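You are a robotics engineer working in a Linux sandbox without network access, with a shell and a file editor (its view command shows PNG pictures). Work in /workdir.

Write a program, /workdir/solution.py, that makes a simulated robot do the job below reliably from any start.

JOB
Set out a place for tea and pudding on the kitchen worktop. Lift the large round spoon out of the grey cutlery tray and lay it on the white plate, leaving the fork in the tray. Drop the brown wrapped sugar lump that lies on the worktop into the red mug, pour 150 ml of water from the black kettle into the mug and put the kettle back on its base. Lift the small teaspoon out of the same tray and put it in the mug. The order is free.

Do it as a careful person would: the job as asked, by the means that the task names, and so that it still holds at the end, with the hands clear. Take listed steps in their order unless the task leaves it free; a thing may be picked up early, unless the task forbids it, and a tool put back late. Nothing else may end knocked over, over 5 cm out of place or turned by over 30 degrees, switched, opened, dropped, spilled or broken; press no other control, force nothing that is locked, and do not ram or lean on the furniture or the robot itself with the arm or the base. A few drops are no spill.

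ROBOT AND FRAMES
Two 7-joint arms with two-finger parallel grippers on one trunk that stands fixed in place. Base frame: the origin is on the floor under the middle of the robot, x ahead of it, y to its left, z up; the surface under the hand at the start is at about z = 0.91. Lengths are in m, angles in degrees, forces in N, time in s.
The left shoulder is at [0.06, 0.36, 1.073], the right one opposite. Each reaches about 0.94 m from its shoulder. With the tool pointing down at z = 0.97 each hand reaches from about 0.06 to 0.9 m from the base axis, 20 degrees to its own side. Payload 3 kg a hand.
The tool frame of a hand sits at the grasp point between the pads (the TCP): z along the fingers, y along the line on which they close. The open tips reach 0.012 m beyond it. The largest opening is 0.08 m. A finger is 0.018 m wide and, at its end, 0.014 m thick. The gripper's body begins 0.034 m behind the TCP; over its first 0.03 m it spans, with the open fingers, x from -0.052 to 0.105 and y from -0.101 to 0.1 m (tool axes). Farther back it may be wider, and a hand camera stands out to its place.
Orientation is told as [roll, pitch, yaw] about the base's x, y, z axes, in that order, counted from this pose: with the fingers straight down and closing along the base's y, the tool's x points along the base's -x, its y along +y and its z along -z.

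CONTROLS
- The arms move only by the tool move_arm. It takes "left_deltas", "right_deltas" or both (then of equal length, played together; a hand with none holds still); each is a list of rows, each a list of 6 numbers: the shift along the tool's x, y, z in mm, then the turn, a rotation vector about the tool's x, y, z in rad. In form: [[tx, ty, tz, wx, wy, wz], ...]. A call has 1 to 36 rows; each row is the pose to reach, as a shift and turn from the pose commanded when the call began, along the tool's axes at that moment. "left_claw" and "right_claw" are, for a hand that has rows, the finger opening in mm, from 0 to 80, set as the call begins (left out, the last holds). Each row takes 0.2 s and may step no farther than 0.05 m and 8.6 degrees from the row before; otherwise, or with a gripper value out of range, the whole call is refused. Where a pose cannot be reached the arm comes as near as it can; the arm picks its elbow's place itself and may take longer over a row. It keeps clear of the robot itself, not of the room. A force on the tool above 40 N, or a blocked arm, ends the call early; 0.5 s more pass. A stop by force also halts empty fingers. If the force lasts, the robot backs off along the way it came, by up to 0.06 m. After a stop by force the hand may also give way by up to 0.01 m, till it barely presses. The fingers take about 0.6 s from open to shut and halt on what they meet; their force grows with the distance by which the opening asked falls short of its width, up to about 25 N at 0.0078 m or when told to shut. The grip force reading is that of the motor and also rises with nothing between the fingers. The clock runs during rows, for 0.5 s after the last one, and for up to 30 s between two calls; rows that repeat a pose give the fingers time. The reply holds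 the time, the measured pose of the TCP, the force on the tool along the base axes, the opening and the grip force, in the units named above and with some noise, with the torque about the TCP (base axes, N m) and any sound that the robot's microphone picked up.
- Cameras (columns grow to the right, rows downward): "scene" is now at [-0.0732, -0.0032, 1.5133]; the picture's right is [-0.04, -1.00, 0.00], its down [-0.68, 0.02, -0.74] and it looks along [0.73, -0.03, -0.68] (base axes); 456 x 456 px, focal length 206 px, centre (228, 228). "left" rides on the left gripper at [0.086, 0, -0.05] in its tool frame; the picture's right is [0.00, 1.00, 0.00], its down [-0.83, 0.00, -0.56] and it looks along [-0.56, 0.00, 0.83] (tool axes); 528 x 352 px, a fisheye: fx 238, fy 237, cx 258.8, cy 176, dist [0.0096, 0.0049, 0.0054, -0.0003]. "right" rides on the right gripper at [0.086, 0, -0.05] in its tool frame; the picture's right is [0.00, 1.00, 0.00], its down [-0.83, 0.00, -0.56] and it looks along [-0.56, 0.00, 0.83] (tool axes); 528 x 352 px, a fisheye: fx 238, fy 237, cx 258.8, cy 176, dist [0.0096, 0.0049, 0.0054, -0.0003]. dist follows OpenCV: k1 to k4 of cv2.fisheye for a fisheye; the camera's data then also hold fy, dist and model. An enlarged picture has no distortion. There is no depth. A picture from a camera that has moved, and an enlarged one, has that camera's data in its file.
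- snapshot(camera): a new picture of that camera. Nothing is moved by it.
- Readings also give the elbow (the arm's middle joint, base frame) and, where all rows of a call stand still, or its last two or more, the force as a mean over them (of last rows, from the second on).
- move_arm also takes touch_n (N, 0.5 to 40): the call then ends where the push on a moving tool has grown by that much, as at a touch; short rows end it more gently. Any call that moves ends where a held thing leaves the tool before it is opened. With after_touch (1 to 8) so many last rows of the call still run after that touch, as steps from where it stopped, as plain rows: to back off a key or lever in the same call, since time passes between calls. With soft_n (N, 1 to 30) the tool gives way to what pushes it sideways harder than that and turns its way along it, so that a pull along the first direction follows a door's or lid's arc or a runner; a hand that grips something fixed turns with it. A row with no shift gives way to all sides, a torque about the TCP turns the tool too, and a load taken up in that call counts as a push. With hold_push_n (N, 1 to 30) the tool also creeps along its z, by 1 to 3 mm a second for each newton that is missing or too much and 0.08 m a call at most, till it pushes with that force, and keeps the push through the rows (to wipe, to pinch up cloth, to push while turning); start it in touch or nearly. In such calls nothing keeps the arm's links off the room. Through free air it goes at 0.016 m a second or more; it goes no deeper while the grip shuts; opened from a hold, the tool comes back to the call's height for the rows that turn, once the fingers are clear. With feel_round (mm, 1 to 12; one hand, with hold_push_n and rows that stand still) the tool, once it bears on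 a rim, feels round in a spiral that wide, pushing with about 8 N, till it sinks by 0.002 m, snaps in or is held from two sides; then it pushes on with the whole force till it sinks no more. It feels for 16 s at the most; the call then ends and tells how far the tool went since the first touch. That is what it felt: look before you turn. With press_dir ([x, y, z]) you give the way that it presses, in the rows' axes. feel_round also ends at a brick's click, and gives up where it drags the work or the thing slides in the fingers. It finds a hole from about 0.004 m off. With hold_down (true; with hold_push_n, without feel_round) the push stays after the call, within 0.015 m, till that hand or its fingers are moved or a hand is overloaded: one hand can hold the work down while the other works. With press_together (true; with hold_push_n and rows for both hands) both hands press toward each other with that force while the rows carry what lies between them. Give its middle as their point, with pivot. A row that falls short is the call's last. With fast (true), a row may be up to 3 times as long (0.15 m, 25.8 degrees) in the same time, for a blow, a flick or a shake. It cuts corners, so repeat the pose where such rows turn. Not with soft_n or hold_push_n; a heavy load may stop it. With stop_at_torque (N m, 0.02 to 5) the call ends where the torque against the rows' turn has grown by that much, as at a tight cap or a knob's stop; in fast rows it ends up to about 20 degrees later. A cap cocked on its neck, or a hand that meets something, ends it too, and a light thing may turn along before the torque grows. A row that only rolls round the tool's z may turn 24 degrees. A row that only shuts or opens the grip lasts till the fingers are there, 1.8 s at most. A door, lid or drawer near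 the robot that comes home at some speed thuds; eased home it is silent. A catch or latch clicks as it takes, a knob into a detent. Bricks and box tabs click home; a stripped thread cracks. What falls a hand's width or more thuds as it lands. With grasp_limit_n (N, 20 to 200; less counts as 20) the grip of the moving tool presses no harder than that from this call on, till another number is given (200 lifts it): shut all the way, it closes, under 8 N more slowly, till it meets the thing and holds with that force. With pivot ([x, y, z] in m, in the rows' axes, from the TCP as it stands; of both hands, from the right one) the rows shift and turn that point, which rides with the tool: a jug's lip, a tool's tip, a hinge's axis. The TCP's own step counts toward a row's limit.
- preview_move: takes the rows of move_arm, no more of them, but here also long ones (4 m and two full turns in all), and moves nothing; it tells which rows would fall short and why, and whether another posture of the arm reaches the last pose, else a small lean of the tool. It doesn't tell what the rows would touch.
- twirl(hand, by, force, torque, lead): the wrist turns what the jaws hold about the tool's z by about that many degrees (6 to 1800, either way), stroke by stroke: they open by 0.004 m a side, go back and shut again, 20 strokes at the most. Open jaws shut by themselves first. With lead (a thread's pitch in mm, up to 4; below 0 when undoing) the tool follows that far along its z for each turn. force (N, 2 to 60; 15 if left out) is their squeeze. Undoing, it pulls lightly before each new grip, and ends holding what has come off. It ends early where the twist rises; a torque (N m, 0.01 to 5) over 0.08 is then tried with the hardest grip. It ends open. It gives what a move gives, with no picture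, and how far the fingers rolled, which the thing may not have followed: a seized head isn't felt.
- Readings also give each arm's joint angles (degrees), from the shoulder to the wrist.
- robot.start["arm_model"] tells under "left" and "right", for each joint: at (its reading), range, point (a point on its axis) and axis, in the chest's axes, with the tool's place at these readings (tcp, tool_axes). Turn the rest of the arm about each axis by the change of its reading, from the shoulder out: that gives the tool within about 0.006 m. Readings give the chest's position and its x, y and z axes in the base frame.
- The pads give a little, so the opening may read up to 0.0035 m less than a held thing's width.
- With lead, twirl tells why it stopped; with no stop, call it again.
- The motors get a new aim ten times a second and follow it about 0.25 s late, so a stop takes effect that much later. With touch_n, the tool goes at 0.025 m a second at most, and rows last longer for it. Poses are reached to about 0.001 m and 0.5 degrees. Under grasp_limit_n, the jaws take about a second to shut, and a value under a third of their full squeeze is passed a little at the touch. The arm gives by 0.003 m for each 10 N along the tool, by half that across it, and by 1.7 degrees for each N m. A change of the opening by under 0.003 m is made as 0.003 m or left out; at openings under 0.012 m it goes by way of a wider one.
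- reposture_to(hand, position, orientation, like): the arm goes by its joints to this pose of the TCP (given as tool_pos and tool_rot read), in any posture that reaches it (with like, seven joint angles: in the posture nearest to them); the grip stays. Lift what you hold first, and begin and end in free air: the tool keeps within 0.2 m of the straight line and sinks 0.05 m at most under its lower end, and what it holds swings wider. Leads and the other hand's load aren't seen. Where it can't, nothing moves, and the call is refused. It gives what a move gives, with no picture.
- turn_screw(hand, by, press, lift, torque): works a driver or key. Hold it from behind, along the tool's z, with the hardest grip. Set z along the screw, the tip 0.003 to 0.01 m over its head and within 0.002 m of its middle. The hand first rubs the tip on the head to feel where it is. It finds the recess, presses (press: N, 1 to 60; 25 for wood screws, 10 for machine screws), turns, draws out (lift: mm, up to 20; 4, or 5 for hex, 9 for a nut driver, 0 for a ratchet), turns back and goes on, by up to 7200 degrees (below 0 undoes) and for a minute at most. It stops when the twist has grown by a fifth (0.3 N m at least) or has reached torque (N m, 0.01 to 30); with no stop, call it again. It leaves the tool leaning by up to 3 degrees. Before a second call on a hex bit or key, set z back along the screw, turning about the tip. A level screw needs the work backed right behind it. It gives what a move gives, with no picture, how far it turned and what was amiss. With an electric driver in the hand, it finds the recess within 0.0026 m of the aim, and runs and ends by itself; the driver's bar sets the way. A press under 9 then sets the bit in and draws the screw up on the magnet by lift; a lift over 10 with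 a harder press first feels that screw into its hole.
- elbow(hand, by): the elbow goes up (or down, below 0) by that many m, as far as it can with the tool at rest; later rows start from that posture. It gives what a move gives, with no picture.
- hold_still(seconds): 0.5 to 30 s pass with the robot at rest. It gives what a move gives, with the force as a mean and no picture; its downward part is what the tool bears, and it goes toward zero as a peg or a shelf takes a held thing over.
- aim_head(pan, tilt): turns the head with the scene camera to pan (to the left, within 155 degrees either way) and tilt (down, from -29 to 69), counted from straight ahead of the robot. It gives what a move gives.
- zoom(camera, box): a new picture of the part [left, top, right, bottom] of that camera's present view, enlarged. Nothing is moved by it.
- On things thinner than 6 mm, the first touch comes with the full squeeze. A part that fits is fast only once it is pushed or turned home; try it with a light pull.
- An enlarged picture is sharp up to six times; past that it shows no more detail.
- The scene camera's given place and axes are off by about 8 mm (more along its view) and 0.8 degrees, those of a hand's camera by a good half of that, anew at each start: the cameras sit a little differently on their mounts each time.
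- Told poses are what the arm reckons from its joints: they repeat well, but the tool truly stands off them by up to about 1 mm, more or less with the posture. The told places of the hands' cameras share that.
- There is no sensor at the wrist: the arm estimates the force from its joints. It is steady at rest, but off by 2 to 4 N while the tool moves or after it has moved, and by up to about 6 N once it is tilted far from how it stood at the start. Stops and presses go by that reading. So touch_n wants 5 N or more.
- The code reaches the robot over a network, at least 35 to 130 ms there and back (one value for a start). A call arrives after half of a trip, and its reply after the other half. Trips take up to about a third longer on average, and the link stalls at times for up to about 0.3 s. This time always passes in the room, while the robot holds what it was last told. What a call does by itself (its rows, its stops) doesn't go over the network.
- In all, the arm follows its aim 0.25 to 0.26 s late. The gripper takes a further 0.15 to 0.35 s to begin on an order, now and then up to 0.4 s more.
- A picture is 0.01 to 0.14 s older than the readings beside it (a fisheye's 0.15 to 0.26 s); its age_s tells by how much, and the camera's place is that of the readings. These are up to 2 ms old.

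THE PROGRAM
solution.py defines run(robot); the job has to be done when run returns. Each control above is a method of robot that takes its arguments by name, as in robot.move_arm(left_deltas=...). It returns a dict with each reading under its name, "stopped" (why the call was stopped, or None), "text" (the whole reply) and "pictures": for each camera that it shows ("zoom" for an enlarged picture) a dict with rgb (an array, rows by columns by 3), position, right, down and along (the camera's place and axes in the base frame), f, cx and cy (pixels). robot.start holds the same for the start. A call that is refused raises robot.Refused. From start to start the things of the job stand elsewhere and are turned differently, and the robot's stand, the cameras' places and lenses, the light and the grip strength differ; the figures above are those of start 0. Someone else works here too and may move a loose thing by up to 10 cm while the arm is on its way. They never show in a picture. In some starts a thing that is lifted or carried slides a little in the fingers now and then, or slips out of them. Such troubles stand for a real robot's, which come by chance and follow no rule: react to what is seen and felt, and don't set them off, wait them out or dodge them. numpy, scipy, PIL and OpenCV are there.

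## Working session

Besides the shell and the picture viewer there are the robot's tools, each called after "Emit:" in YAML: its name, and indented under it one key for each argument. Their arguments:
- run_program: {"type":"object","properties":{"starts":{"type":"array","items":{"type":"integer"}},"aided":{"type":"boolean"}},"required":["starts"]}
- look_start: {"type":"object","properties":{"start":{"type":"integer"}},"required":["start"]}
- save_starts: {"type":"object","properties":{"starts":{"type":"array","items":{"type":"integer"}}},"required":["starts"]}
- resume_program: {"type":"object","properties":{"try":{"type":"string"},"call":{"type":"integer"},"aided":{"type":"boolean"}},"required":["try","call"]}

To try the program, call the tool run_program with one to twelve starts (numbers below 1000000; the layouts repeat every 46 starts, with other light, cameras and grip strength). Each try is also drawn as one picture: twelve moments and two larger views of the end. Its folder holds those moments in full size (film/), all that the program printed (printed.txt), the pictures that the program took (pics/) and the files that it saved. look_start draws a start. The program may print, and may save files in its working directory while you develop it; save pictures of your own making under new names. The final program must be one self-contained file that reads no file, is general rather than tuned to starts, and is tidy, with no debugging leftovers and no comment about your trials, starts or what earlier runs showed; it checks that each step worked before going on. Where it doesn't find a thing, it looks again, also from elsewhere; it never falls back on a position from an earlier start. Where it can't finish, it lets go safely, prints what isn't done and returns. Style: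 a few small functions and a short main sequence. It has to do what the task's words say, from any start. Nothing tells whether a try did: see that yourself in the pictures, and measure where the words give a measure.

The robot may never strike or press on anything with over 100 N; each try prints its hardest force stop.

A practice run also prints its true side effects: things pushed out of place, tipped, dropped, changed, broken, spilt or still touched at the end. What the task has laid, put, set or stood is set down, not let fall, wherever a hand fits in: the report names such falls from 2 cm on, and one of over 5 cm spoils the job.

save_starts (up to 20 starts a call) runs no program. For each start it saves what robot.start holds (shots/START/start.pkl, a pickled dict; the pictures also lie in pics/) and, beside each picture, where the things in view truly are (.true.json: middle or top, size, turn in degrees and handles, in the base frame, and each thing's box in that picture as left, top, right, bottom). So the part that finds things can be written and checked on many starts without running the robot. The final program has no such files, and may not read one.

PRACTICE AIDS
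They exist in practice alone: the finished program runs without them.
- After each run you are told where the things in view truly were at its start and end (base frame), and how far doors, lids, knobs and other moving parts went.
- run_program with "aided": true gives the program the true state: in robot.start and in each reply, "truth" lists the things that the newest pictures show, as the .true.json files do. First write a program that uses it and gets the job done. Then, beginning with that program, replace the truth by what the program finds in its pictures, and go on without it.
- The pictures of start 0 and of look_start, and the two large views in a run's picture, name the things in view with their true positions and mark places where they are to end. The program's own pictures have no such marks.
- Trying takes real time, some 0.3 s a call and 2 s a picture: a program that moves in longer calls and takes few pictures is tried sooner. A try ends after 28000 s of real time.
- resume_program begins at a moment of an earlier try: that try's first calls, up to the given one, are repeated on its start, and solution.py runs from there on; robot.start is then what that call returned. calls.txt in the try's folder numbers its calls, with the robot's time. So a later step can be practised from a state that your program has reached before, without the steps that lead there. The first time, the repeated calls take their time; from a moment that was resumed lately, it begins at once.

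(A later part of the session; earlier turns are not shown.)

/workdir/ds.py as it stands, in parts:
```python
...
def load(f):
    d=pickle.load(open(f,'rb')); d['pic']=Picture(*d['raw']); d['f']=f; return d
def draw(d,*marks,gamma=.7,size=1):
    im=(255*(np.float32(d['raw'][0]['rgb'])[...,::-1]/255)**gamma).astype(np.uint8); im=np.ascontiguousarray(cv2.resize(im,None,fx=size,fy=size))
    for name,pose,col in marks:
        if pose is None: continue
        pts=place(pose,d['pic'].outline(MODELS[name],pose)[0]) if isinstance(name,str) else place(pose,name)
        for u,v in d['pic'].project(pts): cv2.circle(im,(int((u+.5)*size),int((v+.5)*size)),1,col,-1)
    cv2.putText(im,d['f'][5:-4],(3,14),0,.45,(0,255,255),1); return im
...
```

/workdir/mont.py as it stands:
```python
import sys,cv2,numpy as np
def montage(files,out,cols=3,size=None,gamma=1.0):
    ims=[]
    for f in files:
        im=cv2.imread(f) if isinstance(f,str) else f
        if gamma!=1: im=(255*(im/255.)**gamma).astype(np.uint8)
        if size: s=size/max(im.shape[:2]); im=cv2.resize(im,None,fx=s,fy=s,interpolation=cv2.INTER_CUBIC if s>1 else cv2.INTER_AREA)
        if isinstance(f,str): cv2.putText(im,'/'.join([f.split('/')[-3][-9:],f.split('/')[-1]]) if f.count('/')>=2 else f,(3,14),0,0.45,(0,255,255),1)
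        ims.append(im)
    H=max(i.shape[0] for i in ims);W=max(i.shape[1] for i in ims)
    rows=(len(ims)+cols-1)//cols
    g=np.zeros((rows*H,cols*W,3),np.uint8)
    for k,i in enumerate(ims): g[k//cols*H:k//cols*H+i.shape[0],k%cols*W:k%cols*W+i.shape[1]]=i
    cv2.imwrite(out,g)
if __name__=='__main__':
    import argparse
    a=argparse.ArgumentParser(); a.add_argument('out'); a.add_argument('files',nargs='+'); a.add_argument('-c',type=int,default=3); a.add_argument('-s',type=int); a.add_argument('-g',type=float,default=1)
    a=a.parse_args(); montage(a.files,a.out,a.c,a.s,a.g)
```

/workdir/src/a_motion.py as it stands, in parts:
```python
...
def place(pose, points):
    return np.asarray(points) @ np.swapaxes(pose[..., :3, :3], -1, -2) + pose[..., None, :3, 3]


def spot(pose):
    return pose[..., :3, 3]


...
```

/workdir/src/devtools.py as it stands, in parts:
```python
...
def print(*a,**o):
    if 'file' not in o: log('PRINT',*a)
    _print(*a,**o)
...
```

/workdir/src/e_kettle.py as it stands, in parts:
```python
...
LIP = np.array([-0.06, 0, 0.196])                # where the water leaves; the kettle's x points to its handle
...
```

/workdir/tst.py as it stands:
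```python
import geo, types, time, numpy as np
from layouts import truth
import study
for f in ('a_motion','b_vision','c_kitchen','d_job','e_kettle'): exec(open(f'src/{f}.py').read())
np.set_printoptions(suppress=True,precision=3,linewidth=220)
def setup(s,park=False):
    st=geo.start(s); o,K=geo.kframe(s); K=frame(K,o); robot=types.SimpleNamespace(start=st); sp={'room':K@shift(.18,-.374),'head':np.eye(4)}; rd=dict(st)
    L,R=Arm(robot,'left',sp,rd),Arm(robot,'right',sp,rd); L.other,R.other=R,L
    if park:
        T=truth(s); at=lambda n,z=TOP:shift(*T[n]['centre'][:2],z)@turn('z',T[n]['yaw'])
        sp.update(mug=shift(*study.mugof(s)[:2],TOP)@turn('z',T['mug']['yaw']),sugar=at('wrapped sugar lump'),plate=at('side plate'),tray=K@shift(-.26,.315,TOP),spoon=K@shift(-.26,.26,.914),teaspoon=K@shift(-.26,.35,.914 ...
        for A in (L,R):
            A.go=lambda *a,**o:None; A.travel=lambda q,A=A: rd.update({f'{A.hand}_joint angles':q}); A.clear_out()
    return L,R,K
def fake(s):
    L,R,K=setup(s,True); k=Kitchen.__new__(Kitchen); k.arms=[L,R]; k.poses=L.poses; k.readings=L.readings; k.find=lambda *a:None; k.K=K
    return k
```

```bash
cd /workdir && cat ds.py dry.py src/x2.py && ls runs | tail -30 && ls runs/025_start0 | head -150 | tr '\n' ' '
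```

```text
import glob,pickle,sys,time,numpy as np,cv2
from mont import montage
for f in ('a_motion','b_vision','c_kitchen','d_job','e_kettle'): exec(open(f'src/{f}.py').read())
np.set_printoptions(suppress=True,precision=1,linewidth=220)
def load(f):
    d=pickle.load(open(f,'rb')); d['pic']=Picture(*d['raw']); d['f']=f; return d
def draw(d,*marks,gamma=.7,size=1):
    im=(255*(np.float32(d['raw'][0]['rgb'])[...,::-1]/255)**gamma).astype(np.uint8); im=np.ascontiguousarray(cv2.resize(im,None,fx=size,fy=size))
    for name,pose,col in marks:
        if pose is None: continue
        pts=place(pose,d['pic'].outline(MODELS[name],pose)[0]) if isinstance(name,str) else place(pose,name)
        for u,v in d['pic'].project(pts): cv2.circle(im,(int((u+.5)*size),int((v+.5)*size)),1,col,-1)
    cv2.putText(im,d['f'][5:-4],(3,14),0,.45,(0,255,255),1); return im
def err(a,b):
    d=inv(b)@a; return spot(d)*1000,np.degrees(rotvec(np.eye(4),d))
exec(open('tst.py').read().split("if __name__")[0])
import sys, traceback
exec(open('src/f_main.py').read())
def log(*a): pass
class Fake:
    Refused=KeyError
    def __init__(s,k): s.k=k; s.n=0; s.dist=0; s.worst=1; s.w=0
    def put(s,A,q):
        P=A.forward(q); h=A.hand
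        return {'stopped':None,f'{h}_joint angles':q,f'{h}_tool_pos':spot(P),f'{h}_tool_rot':Rotation.from_matrix((P@tool(0))[:3,:3]).as_euler('xyz',degrees=True)}
    def reposture_to(s,hand,position,orientation,like):
        A=s.k.arms[hand=='right']; s.n+=1; s.dist+=np.abs(A.q-like).max()
        s.worst=min(s.worst,A.clearance(np.linspace(A.q,like,20),A.load)[0].min()); return s.put(A,np.array(like))
    def move_arm(s,**a):
        h='left' if 'left_deltas' in a else 'right'; A=s.k.arms[h=='right']; q=A.q
        for d in a[h+'_deltas']:
            q,m=A.solve(A.pose@frame(Rotation.from_rotvec(d[3:]).as_matrix(),np.array(d[:3])/1000),q,5)
            g=A.clearance(q,A.load,['kettle','mug'])[0]
            if m>.003 or g<0: OUT.append(f'!{sys._getframe(3).f_code.co_name} miss {m:.3f} gap {g:.3f}')
        r=s.put(A,q)
        if h+'_claw' in a:
            c=a[h+'_claw']; r[h+'_width']=c/1000 if c else {'stroke':.022}.get(sys._getframe(2).f_code.co_name,.01)
        return r
    def hold_still(s,seconds):
        f=sys._getframe(2).f_locals; s.w+=.2*(seconds>1 and f.get('tilt',0)>88)
        return {'stopped':None,'left_mean force':[0,0,s.w],'right_mean force':[0,0,s.w]}
def sees(k,p,name,near=None,reach=0):
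    if near is not None and sys._getframe(1).f_code.co_name!='find': k.poses[name]=frame(k.poses[name][:3,:3],near)
    return True
Kitchen.sees=sees; Kitchen.photo=lambda *a:None
def survey(k):
    for a in k.arms: a.park()
Kitchen.survey=survey
fit=lambda p,n,pose,*a,**o:(pose,1); fit_turned=fit; in_hand=lambda arm,p,g:g
water=lambda *a: 150*K_.robot.w/1.2
_ch=Kitchen.choose
def choose(k,*a,**o):
    r=_ch(k,*a,**o); n=sys._getframe(1).f_code.co_name
    if n!='view' or r[0]<1.25: OUT.append(f"{sys._getframe(2).f_code.co_name if n in ('take','view') else n}{'(v)'*(n=='view')}:{r[3].hand[0]}{r[0]:.2f}")
    return r
Kitchen.choose=choose
_rt=Arm.route; RT=[]
def route(A,g,sh):
    t=time.time()
    try: r=_rt(A,g,sh)
    except Failed:
        OUT.append(f'ROUTE {A.hand} {A.q.round().tolist()} {g.round().tolist()} {np.array(A.clearance(np.array([A.q,g]),A.load)).round(3).tolist()}'); raise
    RT.append(time.time()-t); return r
Arm.route=route
_print=print
def print(*a,**o): OUT.append('<<'+' '.join(map(str,a))+'>>')
STEPS=eval(sys.argv[2]) if len(sys.argv)>2 else [drop_sugar,lay_spoon,pour_water,stand_teaspoon]
for s in eval(sys.argv[1]):
    OUT=[]; RT[:]=[0]; t=time.time(); L,R,K=setup(s,True); P=L.poses; del P['base']
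    K_=k=Kitchen.__new__(Kitchen); k.arms=[L,R]; k.poses=P; k.readings=L.readings; k.robot=Fake(k)
    for A in (L,R): A.robot=k.robot; del A.go, A.travel; A.note(k.robot.put(A,A.rest))
    _K=Kitchen; Kitchen=type('K',(),{'__new__':lambda c,r:k,'find':_K.find})
    try: run(None)
    except Exception: OUT.append(traceback.format_exc()[-600:])
    Kitchen=_K
    _print(s,*dict.fromkeys(OUT),f'| legs {k.robot.n} {k.robot.dist:.0f} worst {k.robot.worst:.3f} {time.time()-t:.0f}s route {sum(RT):.0f} max {max(RT):.1f}',flush=True)
CHEAT=True
def run(robot):
    k=Kitchen(robot)
    k.survey()
    for n in ('plate','tray','sugar','mug','kettle'):
        if true_pose(n) is not None: k.poses[n]=true_pose(n)
    for f in (lambda:k.find('mug'),lambda:k.find('sugar'),lambda:k.view(spot(k.poses['mug'])+(0,0,.07),leans=(35,50),aways=(.14,.2)),lambda:k.view(spot(k.poses['sugar']),leans=(30,45),aways=(.14,.2)),lambda:find_kettle(k),lambda:k.find('spoon','tray')):
        try: f()
        except Failed as e: log(e)
015_start29
016_start24
016_start29
017_start24
017_start29
018_start24
018_start29
019_start12
019_start24
019_start3
019_start6
020_start0
020_start12
021_start0
021_start12
022_start12
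023_start0
023_start3
024_start0
024_start3
025_start0
025_start3
026_start12
026_start156
026_start16
026_start17
026_start29
026_start36
026_start6
026_start64
calls.txt d011_survey.pkl d017_view.pkl d025_survey.pkl d032_view.pkl d036_take.pkl d039_take.pkl d047_move_mug.pkl d054_survey.pkl d059_view.pkl d062_view.pkl d070_take.pkl d073_take.pkl d078_bring.pkl d084_view.pkl d089_survey.pkl d093_view.pkl d096_view.pkl d100_take.pkl d103_take.pkl d109_bring.pkl d116_lay_spoon.pkl d121_survey.pkl d128_view.pkl d136_view.pkl d139_view.pkl d145_stroke.pkl d156_stroke.pkl d172_view.pkl d181_view.pkl d186_lift_kettle.pkl d191_lift_kettle.pkl d194_pour.pkl d198_gauge.pkl d201_gauge.pkl d208_pour.pkl d214_pour.pkl d220_pour.pkl d226_pour.pkl d232_pour.pkl d238_pour.pkl d244_pour.pkl d250_pour.pkl d256_pour.pkl d262_pour.pkl d268_pour.pkl d274_pour.pkl d280_pour.pkl d286_pour.pkl d292_pour.pkl d296_gauge.pkl d299_gauge.pkl d306_pour.pkl d312_pour.pkl d318_pour.pkl d324_pour.pkl d330_pour.pkl d334_gauge.pkl d337_gauge.pkl d341_pour.pkl d344_set_kettle_down.pkl d347_set_kettle_down.pkl d350_set_kettle_down.pkl d365_survey.pkl d368_view.pkl d375_view.pkl d384_survey.pkl d387_view.pkl d395_view.pkl d404_survey.pkl d410_view.pkl d417_view.pkl d426_take.pkl d429_take.pkl d435_bring.pkl d438_stand_teaspoon.pkl d443_stand_teaspoon.pkl d447_view.pkl d454_survey.pkl d458_view.pkl d469_survey.pkl d476_view.pkl d484_survey.pkl d489_view.pkl film film.png log.txt pics printed.txt solution.py 
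```

View /workdir/start0/pics/000_scene.png

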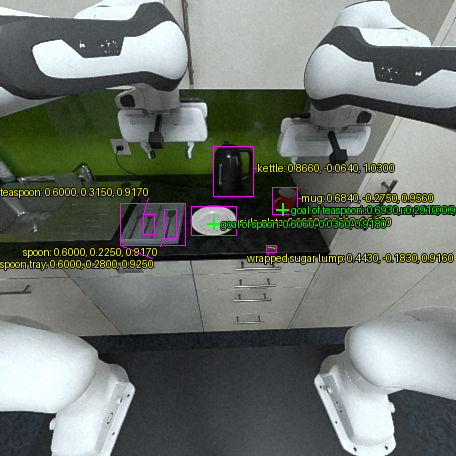

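```bash
cd /workdir && cat mont.py e6.py && ls runs/026_start*/*.pkl | tr '\n' ' ' | sed 's#runs/026_##g' | cut -c1-3000; cat > v1.py <<'E'
from ds import *
fs=sorted(glob.glob('runs/026_start*/d*_survey.pkl'))+['runs/025_start0/d011_survey.pkl']
ims=[draw(load(f)) for f in fs]
print([i.shape for i in ims])
cv2.imwrite('mine/m.png',np.vstack([np.hstack([cv2.resize(i,(520,360)) for i in ims[j:j+3]]) for j in (0,3,6)]))
E
export OMP_NUM_THREADS=1 OPENBLAS_NUM_THREADS=1; python3 v1.py
```

```text
import sys,cv2,numpy as np
def montage(files,out,cols=3,size=None,gamma=1.0):
    ims=[]
    for f in files:
        im=cv2.imread(f) if isinstance(f,str) else f
        if gamma!=1: im=(255*(im/255.)**gamma).astype(np.uint8)
        if size: s=size/max(im.shape[:2]); im=cv2.resize(im,None,fx=s,fy=s,interpolation=cv2.INTER_CUBIC if s>1 else cv2.INTER_AREA)
        if isinstance(f,str): cv2.putText(im,'/'.join([f.split('/')[-3][-9:],f.split('/')[-1]]) if f.count('/')>=2 else f,(3,14),0,0.45,(0,255,255),1)
        ims.append(im)
    H=max(i.shape[0] for i in ims);W=max(i.shape[1] for i in ims)
    rows=(len(ims)+cols-1)//cols
    g=np.zeros((rows*H,cols*W,3),np.uint8)
    for k,i in enumerate(ims): g[k//cols*H:k//cols*H+i.shape[0],k%cols*W:k%cols*W+i.shape[1]]=i
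    cv2.imwrite(out,g)
if __name__=='__main__':
    import argparse
    a=argparse.ArgumentParser(); a.add_argument('out'); a.add_argument('files',nargs='+'); a.add_argument('-c',type=int,default=3); a.add_argument('-s',type=int); a.add_argument('-g',type=float,default=1)
    a=a.parse_args(); montage(a.files,a.out,a.c,a.s,a.g)
exec(open('/workdir/ds.py').read())
import json
fs=sorted(glob.glob('runs/026*/*survey.pkl'))+['runs/025_start0/d011_survey.pkl',sorted(glob.glob('runs/025_start3/*survey.pkl'))[0]]
for f in fs:
    d=load(f); T=d['true']; run=f.rsplit('/',1)[0]; sc=sorted(glob.glob(run+'/pics/*scene.png'))[1]
    data=json.load(open(sc[:-3]+'json')); data['rgb']=cv2.imread(sc)[...,::-1]; room=d['poses']['room']
    K=T['kettle']; tr=frame(K[:3,:3],spot(K)*(1,1,0))@turn('z',78)@shift(.18,-.374)
    out=f'{run[5:]:13s} room {err(room,tr)[0][:2]} '
    for src in (data,d['raw'][0]):
      for reach in ((0,0,0,2,2,2),(.004,.004,.004,2,2,2),(0,0,0,0,0,0)):
        if src is not data and reach[3]==0: continue
        p=Picture(d['raw'][0],correction(src,'room',room,reach))
        e=[np.linalg.norm(err(fit([p],n,T[n],(.04,.04))[0],T[n])[0]) for n in ('plate','mug')]
        out+=' %4.1f %4.1f |'%tuple(e)
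    c=lambda n,z,pts:np.round(np.median(d['pic'].sample(d['pic'].rgb,place(fit([d['pic']],n,T[n],(.012,.012))[0],pts)[None])[0],0))
    print(out,'sugar',c('sugar',0,[(x,y,.012) for x in (-.01,0,.01) for y in (-.007,.007)]))
start12/d011_survey.pkl start12/d015_view.pkl start12/d018_view.pkl start12/d022_view.pkl start12/d034_view.pkl start12/d048_view.pkl start12/d052_view.pkl start12/d063_view.pkl start156/d010_survey.pkl start156/d016_view.pkl start156/d019_view.pkl start156/d023_view.pkl start156/d028_view.pkl start156/d036_view.pkl start156/d046_view.pkl start156/d054_view.pkl start16/d016_survey.pkl start16/d020_view.pkl start16/d024_view.pkl start16/d027_view.pkl start16/d033_view.pkl start16/d038_view.pkl start16/d045_view.pkl start16/d049_view.pkl start17/d009_survey.pkl start17/d013_view.pkl start17/d017_view.pkl start17/d020_view.pkl start17/d023_view.pkl start17/d027_view.pkl start17/d031_view.pkl start17/d038_view.pkl start29/d009_survey.pkl start29/d013_view.pkl start29/d016_view.pkl start29/d019_view.pkl start29/d023_view.pkl start29/d028_view.pkl start29/d033_view.pkl start29/d038_view.pkl start36/d009_survey.pkl start36/d014_view.pkl start36/d017_view.pkl start36/d020_view.pkl start36/d024_view.pkl start36/d027_view.pkl start36/d031_view.pkl start36/d034_view.pkl start6/d009_survey.pkl start64/d010_survey.pkl start64/d016_view.pkl start64/d019_view.pkl start64/d023_view.pkl start64/d027_view.pkl start64/d031_view.pkl start64/d038_view.pkl start64/d047_view.pkl 
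[(456, 456, 3), (456, 456, 3), (456, 456, 3), (456, 456, 3), (456, 456, 3), (456, 456, 3), (456, 456, 3), (456, 456, 3), (456, 456, 3)]
```

View /workdir/mine/m.png

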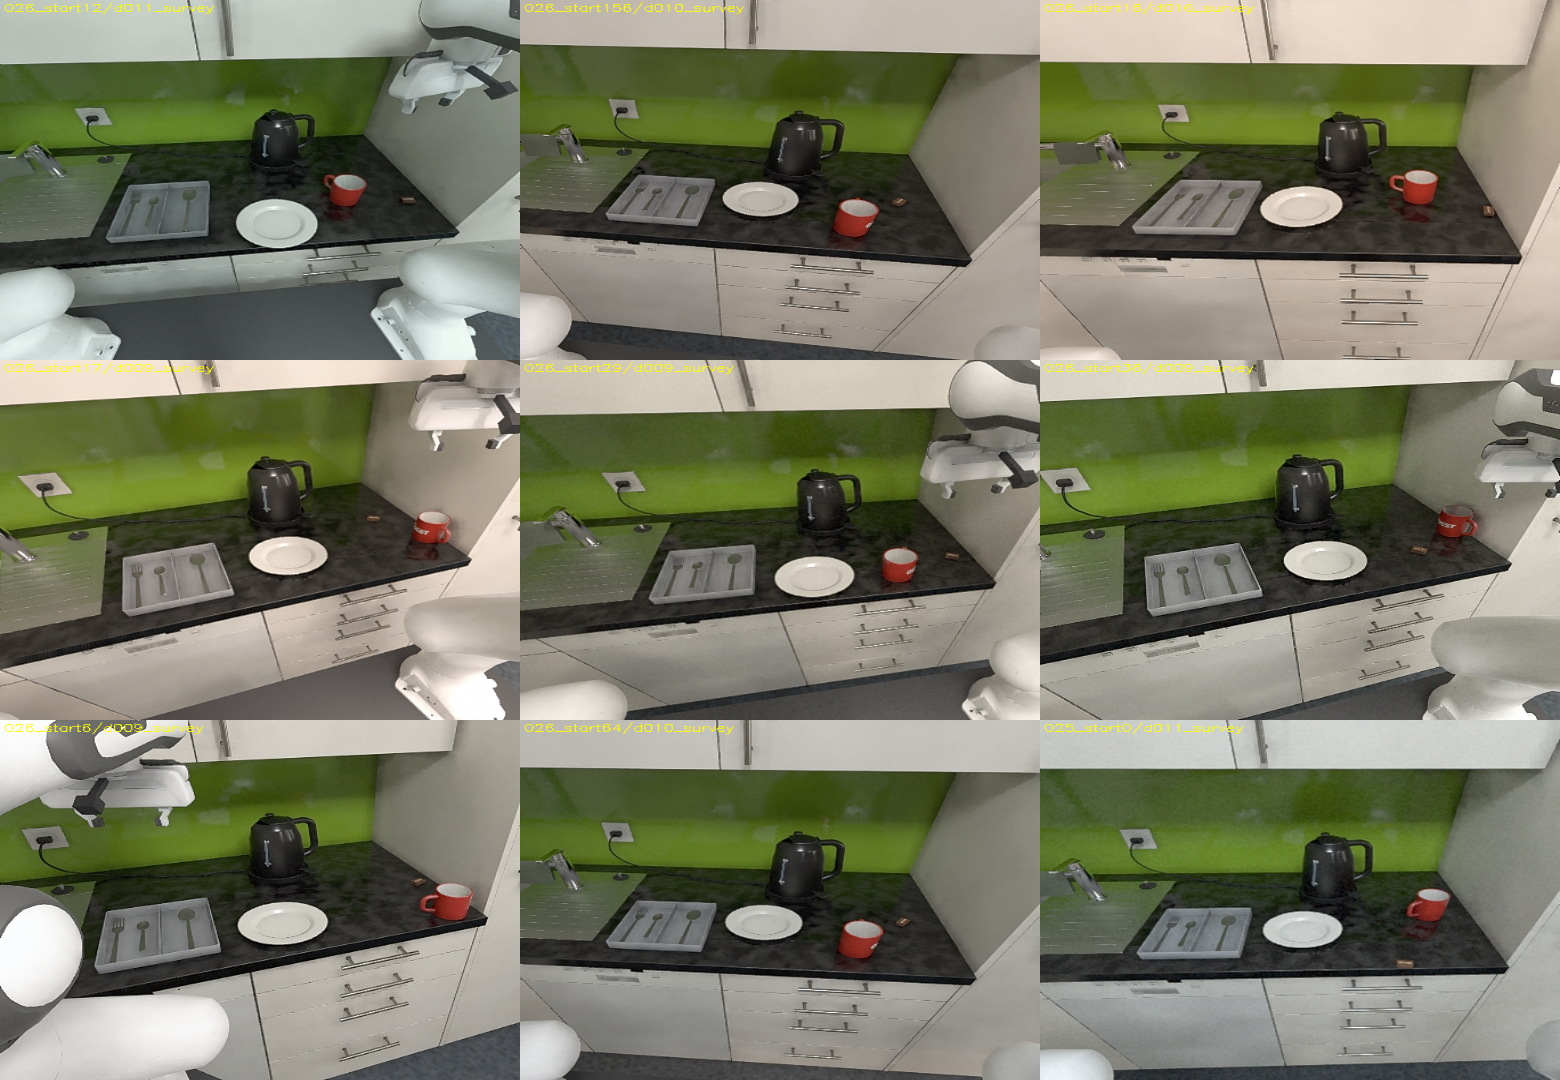

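```bash
cd /workdir && cat e4.py | head -40; cat > v2.py <<'E'
from ds import *
for run in ('025_start0','025_start3'):
  print(run)
  for f in sorted(glob.glob(f'runs/{run}/d*.pkl')):
    if not any(w in f for w in ('lift_kettle','pour','gauge','set_k')): continue
    d=pickle.load(open(f,'rb')); K=d['true']['kettle']; T=d['tools'][d['camera']]; g=inv(K)@T
    print(f[-22:],'tilt %.1f roll %.1f'%(np.degrees(np.arctan2(K[2,0],K[2,2])),np.degrees(np.arcsin(K[2,1]))),'tcp',spot(g)*1000,'dir',np.degrees([np.arctan2(g[1,2],-g[0,2]),np.arcsin(g[2,2]),np.arcsin(g[2,1])]),'lip-mug',(place(K,[LIP])[0]-spot(d['true']['mug']))*1000, 'kettle' in d['seen'])
E
export OMP_NUM_THREADS=1 OPENBLAS_NUM_THREADS=1; python3 v2.py; grep -h 'tilt \|GAUGE' runs/025_start0/log.txt | grep -v 'in hand' | cut -c1-60 | tr '\n' ';'
```

```text
exec(open('e3.py').read().split("if __name__")[0])
V=np.load('mine/V.npy'); MODELS['kettle']=Model('colour',shape(V),True,.002,.3); NC=90
D=data(['025_start0','025_start3']); H=[d for d in D if d['held']]; H=[d for d in H if 'pour' not in d['f'] and 'gauge' not in d['f']]+[d for d in H if 'pour' in d['f']][::4]
def field(p,sig,eps):
    key=(sig,eps); c=p.__dict__.setdefault('c',{})
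    if key not in c:
        g=sum(u*ndimage.gaussian_filter(p.features['colour']*np.float32([1,CW,CW]),(sig,sig,0),o) for u,o in ((1,(0,1,0)),(1j,(1,0,0))))
        f=(g**2).sum(-1); f=f/(np.abs(f)+eps**2); c[key]=np.float32(np.stack([f.real,f.imag],-1))
    return c[key]
def fit2(p,pose,reach,about,sig,eps,first=1500,blur=0):
    pts,nr=p.outline(MODELS['kettle'],pose); d=p.project(place(pose,pts+nr*1e-4))-p.project(place(pose,pts)); w=(d@(1,1j)); w=(w/abs(w))**2; w=np.float32(np.stack([w.real,w.imag],-1))
    F=field(p,sig,eps)
    if blur: F=cv2.GaussianBlur(F,(0,0),blur)
    def score(v): return np.nan_to_num(p.sample(F,place(pose@about@varied(v)@inv(about),pts))*w).sum(-1).mean(1)
    reach=np.array(reach); v,m=search(score,-reach,reach,150,22,first); return pose@about@varied(v[None])[0]@inv(about),m
CW=float(sys.argv[1])
A,B=(.002,.002,.004,10,10,8),(.002,.002,.002,2,2,2)
for name,stages in dict(c=[(A,.005),(B,.002)],o1=[(A,2,.03),(B,1,.05)],o2=[(A,1,.05,1500,2),(B,1,.05)],o3=[(A,1.5,.08),(B,1,.15)],o4=[(A,1,.1,1500,3),(B,.7,.1)]).items():
    E=[]; t=time.time()
    for d in H:
        k=d['true']['kettle']; P=shift(*spot(inv(k)@d['tools'][d['h']]))
        pose=k@P@varied(RNG.uniform(-1,1,(1,6))*[.0015,.0015,.002,6,6,4])[0]@inv(P)
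        for reach,*o in stages: pose,sc=fit([d['pic']],'kettle',pose,reach,P,*o,first=1500) if name=='c' else fit2(d['pic'],pose,reach,P,*o)
        e=err(pose,k); E.append([*e[0],*e[1],*(place(inv(k)@pose,[LIP])[0]-LIP)*1000,sc*100])
    E=np.array(E); print(CW,name,len(E),'%.1fs'%((time.time()-t)/len(E))); print(' med',np.median(E,0),'\n max',np.abs(E-np.median(E,0)).max(0),'\n mad',np.median(np.abs(E-np.median(E,0)),0))
025_start0
0/d186_lift_kettle.pkl tilt 0.0 roll 0.0 tcp [162.3  -6.  125. ] dir [-4.6 -2.9  0.1] lip-mug [378.9  69.  212. ] True
0/d191_lift_kettle.pkl tilt 2.7 roll 2.3 tcp [ 93.3  -3.2 158.2] dir [-10.7   0.   -1.9] lip-mug [376.8  62.4 236.3] True
5_start0/d194_pour.pkl tilt 38.3 roll -0.0 tcp [ 93.1  -3.6 158.6] dir [-10.6  -0.1  -1.7] lip-mug [-38.   52.1 237.8] True
_start0/d198_gauge.pkl tilt 43.9 roll -0.3 tcp [ 93.5  -3.7 158.3] dir [-11.3  -6.9  -1.5] lip-mug [  5.9  91.7 208.4] True
_start0/d201_gauge.pkl tilt 43.9 roll -0.3 tcp [ 93.7  -3.7 158.3] dir [-11.3  -6.8  -1.5] lip-mug [  5.8  91.7 208.1] True
5_start0/d208_pour.pkl tilt 47.2 roll 0.9 tcp [ 93.8  -3.8 159. ] dir [-11.7  -7.7  -1.7] lip-mug [-47.4  43.7 200.6] True
5_start0/d214_pour.pkl tilt 52.5 roll -2.7 tcp [ 93.6  -3.9 159.2] dir [-12.1  -8.4  -1.9] lip-mug [-14.2  29.4 206. ] True
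5_start0/d220_pour.pkl tilt 62.8 roll 6.3 tcp [ 93.5  -4.  159.1] dir [-11.4 -10.9  -1.1] lip-mug [-44.   62.3 177.3] True
5_start0/d226_pour.pkl tilt 63.5 roll 0.1 tcp [ 93.3  -3.2 158.6] dir [-11.7 -11.2  -1. ] lip-mug [-23.   29.4 187.7] True
5_start0/d232_pour.pkl tilt 73.1 roll 5.9 tcp [ 93.6  -4.2 158.7] dir [-11.2 -11.7  -0.9] lip-mug [-38.6  32.1 170.4] True
5_start0/d238_pour.pkl tilt 73.5 roll 3.8 tcp [ 93.2  -4.  159.1] dir [-11.2 -11.9  -0.8] lip-mug [-29.4  24.9 170.8] True
5_start0/d244_pour.pkl tilt 70.3 roll 1.1 tcp [ 93.4  -3.5 158.4] dir [-11.3 -11.9  -0.8] lip-mug [-18.1  17.8 176.2] True
5_start0/d250_pour.pkl tilt 67.7 roll 7.5 tcp [ 93.3  -3.7 158.6] dir [-11.  -12.   -0.9] lip-mug [-20.5   7.8 183.2] True
5_start0/d256_pour.pkl tilt 78.7 roll 10.3 tcp [ 93.7  -3.8 158.7] dir [-11.  -12.1  -0.8] lip-mug [-21.2  11.9 163.6] True
5_start0/d262_pour.pkl tilt 84.0 roll -1.4 tcp [ 93.3  -3.6 158.7] dir [-10.9 -12.3  -0.9] lip-mug [-20.1  34.1 156.8] True
5_start0/d268_pour.pkl tilt 80.6 roll -2.8 tcp [ 93.3  -3.8 158.5] dir [-10.6 -12.4  -0.9] lip-mug [-10.2  20.5 165.6] True
5_start0/d274_pour.pkl tilt 82.1 roll -2.7 tcp [ 93.5  -3.8 158.9] dir [-10.8 -12.7  -0.9] lip-mug [ -8.6  17.9 163. ] True
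5_start0/d280_pour.pkl tilt 82.3 roll -1.0 tcp [ 93.6  -4.  158.8] dir [-10.8 -12.6  -0.9] lip-mug [-10.4  16.1 165.2] True
5_start0/d286_pour.pkl tilt 86.7 roll 0.0 tcp [ 93.4  -3.9 158.8] dir [-11.  -12.7  -0.9] lip-mug [-13.3  18.2 156.2] True
5_start0/d292_pour.pkl tilt 90.0 roll 2.5 tcp [ 93.5  -3.6 158.7] dir [-11.1 -12.6  -0.9] lip-mug [-19.2  18.  147.3] True
_start0/d296_gauge.pkl tilt 79.5 roll -1.6 tcp [ 93.5  -3.6 158.9] dir [-11.  -12.8  -1.1] lip-mug [ 51.9  51.9 163.3] True
_start0/d299_gauge.pkl tilt 79.5 roll -1.6 tcp [ 93.4  -3.5 158.8] dir [-11.  -12.8  -1.1] lip-mug [ 51.9  51.9 163.3] True
5_start0/d306_pour.pkl tilt 87.4 roll -1.0 tcp [ 93.3  -3.8 158.9] dir [-11.  -13.   -0.8] lip-mug [ -4.    9.5 151.7] True
5_start0/d312_pour.pkl tilt 89.0 roll -0.6 tcp [ 93.5  -3.9 158.6] dir [-11.  -12.9  -1. ] lip-mug [-10.3  14.1 156.3] True
5_start0/d318_pour.pkl tilt 88.9 roll 1.9 tcp [ 93.6  -3.8 158.7] dir [-10.8 -13.1  -0.9] lip-mug [-14.8  14.  154.3] True
5_start0/d324_pour.pkl tilt 87.5 roll -0.9 tcp [ 93.4  -3.9 158.8] dir [-11.  -13.1  -0.9] lip-mug [ -4.1   9.  161.4] True
5_start0/d330_pour.pkl tilt 92.3 roll 2.6 tcp [ 93.5  -3.4 158.8] dir [-11.1 -13.1  -1. ] lip-mug [-15.1  13.8 153.7] True
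_start0/d334_gauge.pkl tilt 80.9 roll -1.7 tcp [ 93.5  -3.3 158.7] dir [-11.3 -13.1  -0.9] lip-mug [ 51.5  51.  163.9] True
_start0/d337_gauge.pkl tilt 80.9 roll -1.8 tcp [ 93.4  -3.3 158.6] dir [-11.2 -13.1  -1. ] lip-mug [ 51.9  51.1 163.9] True
5_start0/d341_pour.pkl tilt 46.7 roll -4.5 tcp [ 93.5  -3.7 158.7] dir [-12.  -11.   -0.9] lip-mug [-45.5  69.  242. ] True
44_set_kettle_down.pkl tilt 13.9 roll -1.7 tcp [ 93.4  -4.5 159.9] dir [-13.4  -6.1  -3.3] lip-mug [360.9  71.5 226.3] True
47_set_kettle_down.pkl tilt 20.1 roll 3.2 tcp [ 93.   -4.5 160.2] dir [-13.2  -6.   -3.2] lip-mug [355.6  73.  228.9] True
50_set_kettle_down.pkl tilt 17.9 roll 2.6 tcp [ 93.2  -4.  159.9] dir [-13.5  -5.7  -3.2] lip-mug [355.9  81.1 225.3] True
025_start3
3/d190_lift_kettle.pkl tilt 0.0 roll 0.0 tcp [158.3  10.7 123.6] dir [-29.7  -3.1  -0.1] lip-mug [365.9  41.3 212. ] True
3/d195_lift_kettle.pkl tilt 5.4 roll 2.4 tcp [ 98.6 -10.9 154.6] dir [-41.    2.7   1.4] lip-mug [355.6  25.7 233.2] True
5_start3/d198_pour.pkl tilt 36.9 roll 4.3 tcp [ 98.9 -11.9 154.8] dir [-41.4   2.8   0.6] lip-mug [-57.6   1.3 230.8] True
_start3/d202_gauge.pkl tilt 45.2 roll 5.2 tcp [ 99.3 -11.4 155.1] dir [-41.    1.3  -1.6] lip-mug [-99.  -76.8 187.1] True
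_start3/d205_gauge.pkl tilt 45.2 roll 5.2 tcp [ 99.2 -11.4 155. ] dir [-41.    1.3  -1.6] lip-mug [-99.  -76.8 187.1] True
5_start3/d212_pour.pkl tilt 43.7 roll 0.8 tcp [ 97.5  -9.4 159.9] dir [-35.   -3.3  -5. ] lip-mug [-55.3   3.1 185.6] True
5_start3/d218_pour.pkl tilt 48.5 roll 1.8 tcp [ 97.4  -9.6 159.8] dir [-32.9  -4.6  -5.4] lip-mug [-28.7  11.2 200.2] True
5_start3/d224_pour.pkl tilt 63.8 roll 0.8 tcp [ 97.3 -10.  159.6] dir [-33.9  -5.9  -4.9] lip-mug [-43.7  20.5 173.9] True
5_start3/d230_pour.pkl tilt 65.8 roll -4.8 tcp [ 98.1 -10.4 159.7] dir [-35.1  -6.8  -4.8] lip-mug [-26.   14.7 180.5] True
5_start3/d236_pour.pkl tilt 67.9 roll -1.1 tcp [ 98.  -10.4 159.2] dir [-35.4  -6.9  -4.6] lip-mug [-31.3  16.8 168.1] True
5_start3/d242_pour.pkl tilt 73.5 roll -3.5 tcp [ 98.4 -10.  158.6] dir [-38.   -8.4  -4.3] lip-mug [-20.1   5.2 161.8] True
5_start3/d248_pour.pkl tilt 69.5 roll -2.3 tcp [ 98.  -10.2 158.9] dir [-37.8  -8.6  -4.2] lip-mug [-13.7  10.8 163.4] True
5_start3/d254_pour.pkl tilt 72.5 roll -1.8 tcp [ 98.  -10.7 158.9] dir [-37.8  -8.8  -4.2] lip-mug [-24.3  14.5 156.1] True
5_start3/d260_pour.pkl tilt 77.0 roll -2.8 tcp [ 98.2 -10.5 158.9] dir [-38.1  -8.9  -4.2] lip-mug [-13.3  12.3 147.2] True
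5_start3/d266_pour.pkl tilt 88.0 roll -1.7 tcp [ 98.3 -10.6 158.6] dir [-38.6  -9.4  -4.3] lip-mug [-22.2  10.  130.7] True
5_start3/d272_pour.pkl tilt 90.4 roll 6.2 tcp [ 98.  -10.7 158.7] dir [-38.4  -9.7  -4.3] lip-mug [ -9.1 -16.7 132.2] True
5_start3/d278_pour.pkl tilt 93.2 roll 5.1 tcp [ 98.1 -10.6 158.7] dir [-38.8  -9.7  -4.4] lip-mug [ 17.9 -18.8 129.6] True
_start3/d282_gauge.pkl tilt 86.7 roll 3.5 tcp [ 98.4 -11.  158.5] dir [-38.7  -9.9  -4.4] lip-mug [ -4.3 -83.7 142.1] True
_start3/d285_gauge.pkl tilt 86.7 roll 3.5 tcp [ 98.4 -11.  158.5] dir [-38.7  -9.9  -4.4] lip-mug [ -4.3 -83.7 142.1] True
5_start3/d292_pour.pkl tilt 94.3 roll 3.3 tcp [ 98.4 -11.3 158.6] dir [-38.7 -10.2  -4.2] lip-mug [ 17.  -18.3 124.9] True
5_start3/d298_pour.pkl tilt 91.4 roll 4.7 tcp [ 98.4 -10.9 158.7] dir [-38.9 -10.3  -4.3] lip-mug [ 20.6 -18.1 131.7] True
_start3/d302_gauge.pkl tilt 85.5 roll 4.2 tcp [ 98.3 -11.  158.5] dir [-38.8 -10.5  -4.1] lip-mug [ -3.  -88.4 144.4] True
_start3/d305_gauge.pkl tilt 85.5 roll 4.2 tcp [ 98.5 -11.  158.5] dir [-38.8 -10.5  -4.1] lip-mug [ -3.1 -88.4 144.1] True
5_start3/d312_pour.pkl tilt 92.7 roll 4.6 tcp [ 98.2 -10.8 158.5] dir [-38.9 -10.7  -4.3] lip-mug [ 18.  -23.5 127.7] True
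5_start3/d318_pour.pkl tilt 97.1 roll 2.4 tcp [ 98.3 -11.  158.4] dir [-39.1 -10.9  -4.3] lip-mug [ 13.5 -18.3 117.4] True
_start3/d322_gauge.pkl tilt 84.9 roll 3.9 tcp [ 98.5 -11.3 158. ] dir [-39. -11.  -4.] lip-mug [ -4.6 -86.5 145. ] True
_start3/d325_gauge.pkl tilt 84.9 roll 3.9 tcp [ 98.6 -11.3 158. ] dir [-39. -11.  -4.] lip-mug [ -4.6 -86.5 145. ] True
5_start3/d332_pour.pkl tilt 91.6 roll 3.2 tcp [ 98.3 -11.5 158.4] dir [-38.7 -11.4  -4.1] lip-mug [ 17.6 -18.3 128.8] True
5_start3/d338_pour.pkl tilt 94.6 roll 4.9 tcp [ 98.3 -10.9 158.1] dir [-39.4 -11.4  -3.9] lip-mug [ 17.8 -21.4 122.8] True
_start3/d342_gauge.pkl tilt 84.3 roll 3.6 tcp [ 98.3 -11.2 158.1] dir [-39.4 -11.3  -3.9] lip-mug [ -4.5 -83.2 145.1] True
_start3/d345_gauge.pkl tilt 84.3 roll 3.6 tcp [ 98.3 -11.2 158.1] dir [-39.4 -11.3  -3.9] lip-mug [ -4.5 -83.2 145.1] True
5_start3/d349_pour.pkl tilt 55.8 roll 3.5 tcp [ 98.2 -11.3 158.3] dir [-39.1 -11.4  -3.9] lip-mug [-29.9  -1.8 238.2] True
53_set_kettle_down.pkl tilt 17.8 roll 2.0 tcp [ 97.5 -11.1 160.4] dir [-40.7  -3.6  -2.3] lip-mug [383.9  32.5 305.7] True
56_set_kettle_down.pkl tilt 25.1 roll 3.2 tcp [ 97.7 -10.9 160.5] dir [-40.6  -3.4  -2.4] lip-mug [374.3  18.8 262.6] True
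[208 432] tilt 56.5 lost 2.04;[214 442] tilt 59.0 lost 0.0;[220 453] tilt 61.5 lost 10.2;[226 463] tilt 63.66 lost -3.06;[232 474] tilt 65.82 lost 0.0;[238 484] tilt 67.98 lost -1.02;[244 494] tilt 70.14 lost 1.02;[250 503] tilt 72.3 lost 3.06;[256 513] tilt 74.358 lost -10.2;[262 524] tilt 76.416 lost -37.74;[268 533] tilt 78.474 lost 2.04;[274 543] tilt 80.532 lost 6.12;[280 552] tilt 82.386 lost 2.04;[286 562] tilt 84.24 lost 0.0;[292 571] tilt 86.094 lost 48.96;[300 582] GAUGE 91.12 None;[306 591] tilt 86.075 lost 0.0;[312 600] tilt 87.057 lost 0.0;[318 610] tilt 88.038 lost 0.0;[324 619] tilt 89.019 lost -1.02;[330 629] tilt 90.001 lost 46.92;[338 640] GAUGE 153.68 None;
```

```bash
cd /workdir && cat > v3.py <<'E'
from ds import *
fs=['runs/025_start0/'+f for f in ('d198_gauge.pkl','d201_gauge.pkl','d296_gauge.pkl','d299_gauge.pkl','d337_gauge.pkl','d330_pour.pkl')]+['runs/025_start3/'+f for f in ('d205_gauge.pkl','d282_gauge.pkl','d285_gauge.pkl','d305_gauge.pkl','d345_gauge.pkl','d338_pour.pkl')]
ims=[draw(load(f),gamma=.9) for f in fs]
montage(ims,'mine/m.png',3,528)
E
export OMP_NUM_THREADS=1 OPENBLAS_NUM_THREADS=1; python3 v3.py; tail -20 runs/025_start0/printed.txt | cut -c1-300
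```

```text
pour_water: stopped (right hand): the force on the tool passed its limit at 40 N (the readings are from after the stop); the commanded pose is now the measured one
pour_water: the kettle is not seen
pour_water: the kettle is not seen
not done: pour_water
move_mug: no arm can handle the mug
move_mug: no arm can handle the mug
move_mug: no arm can handle the mug
not done: move_mug
```

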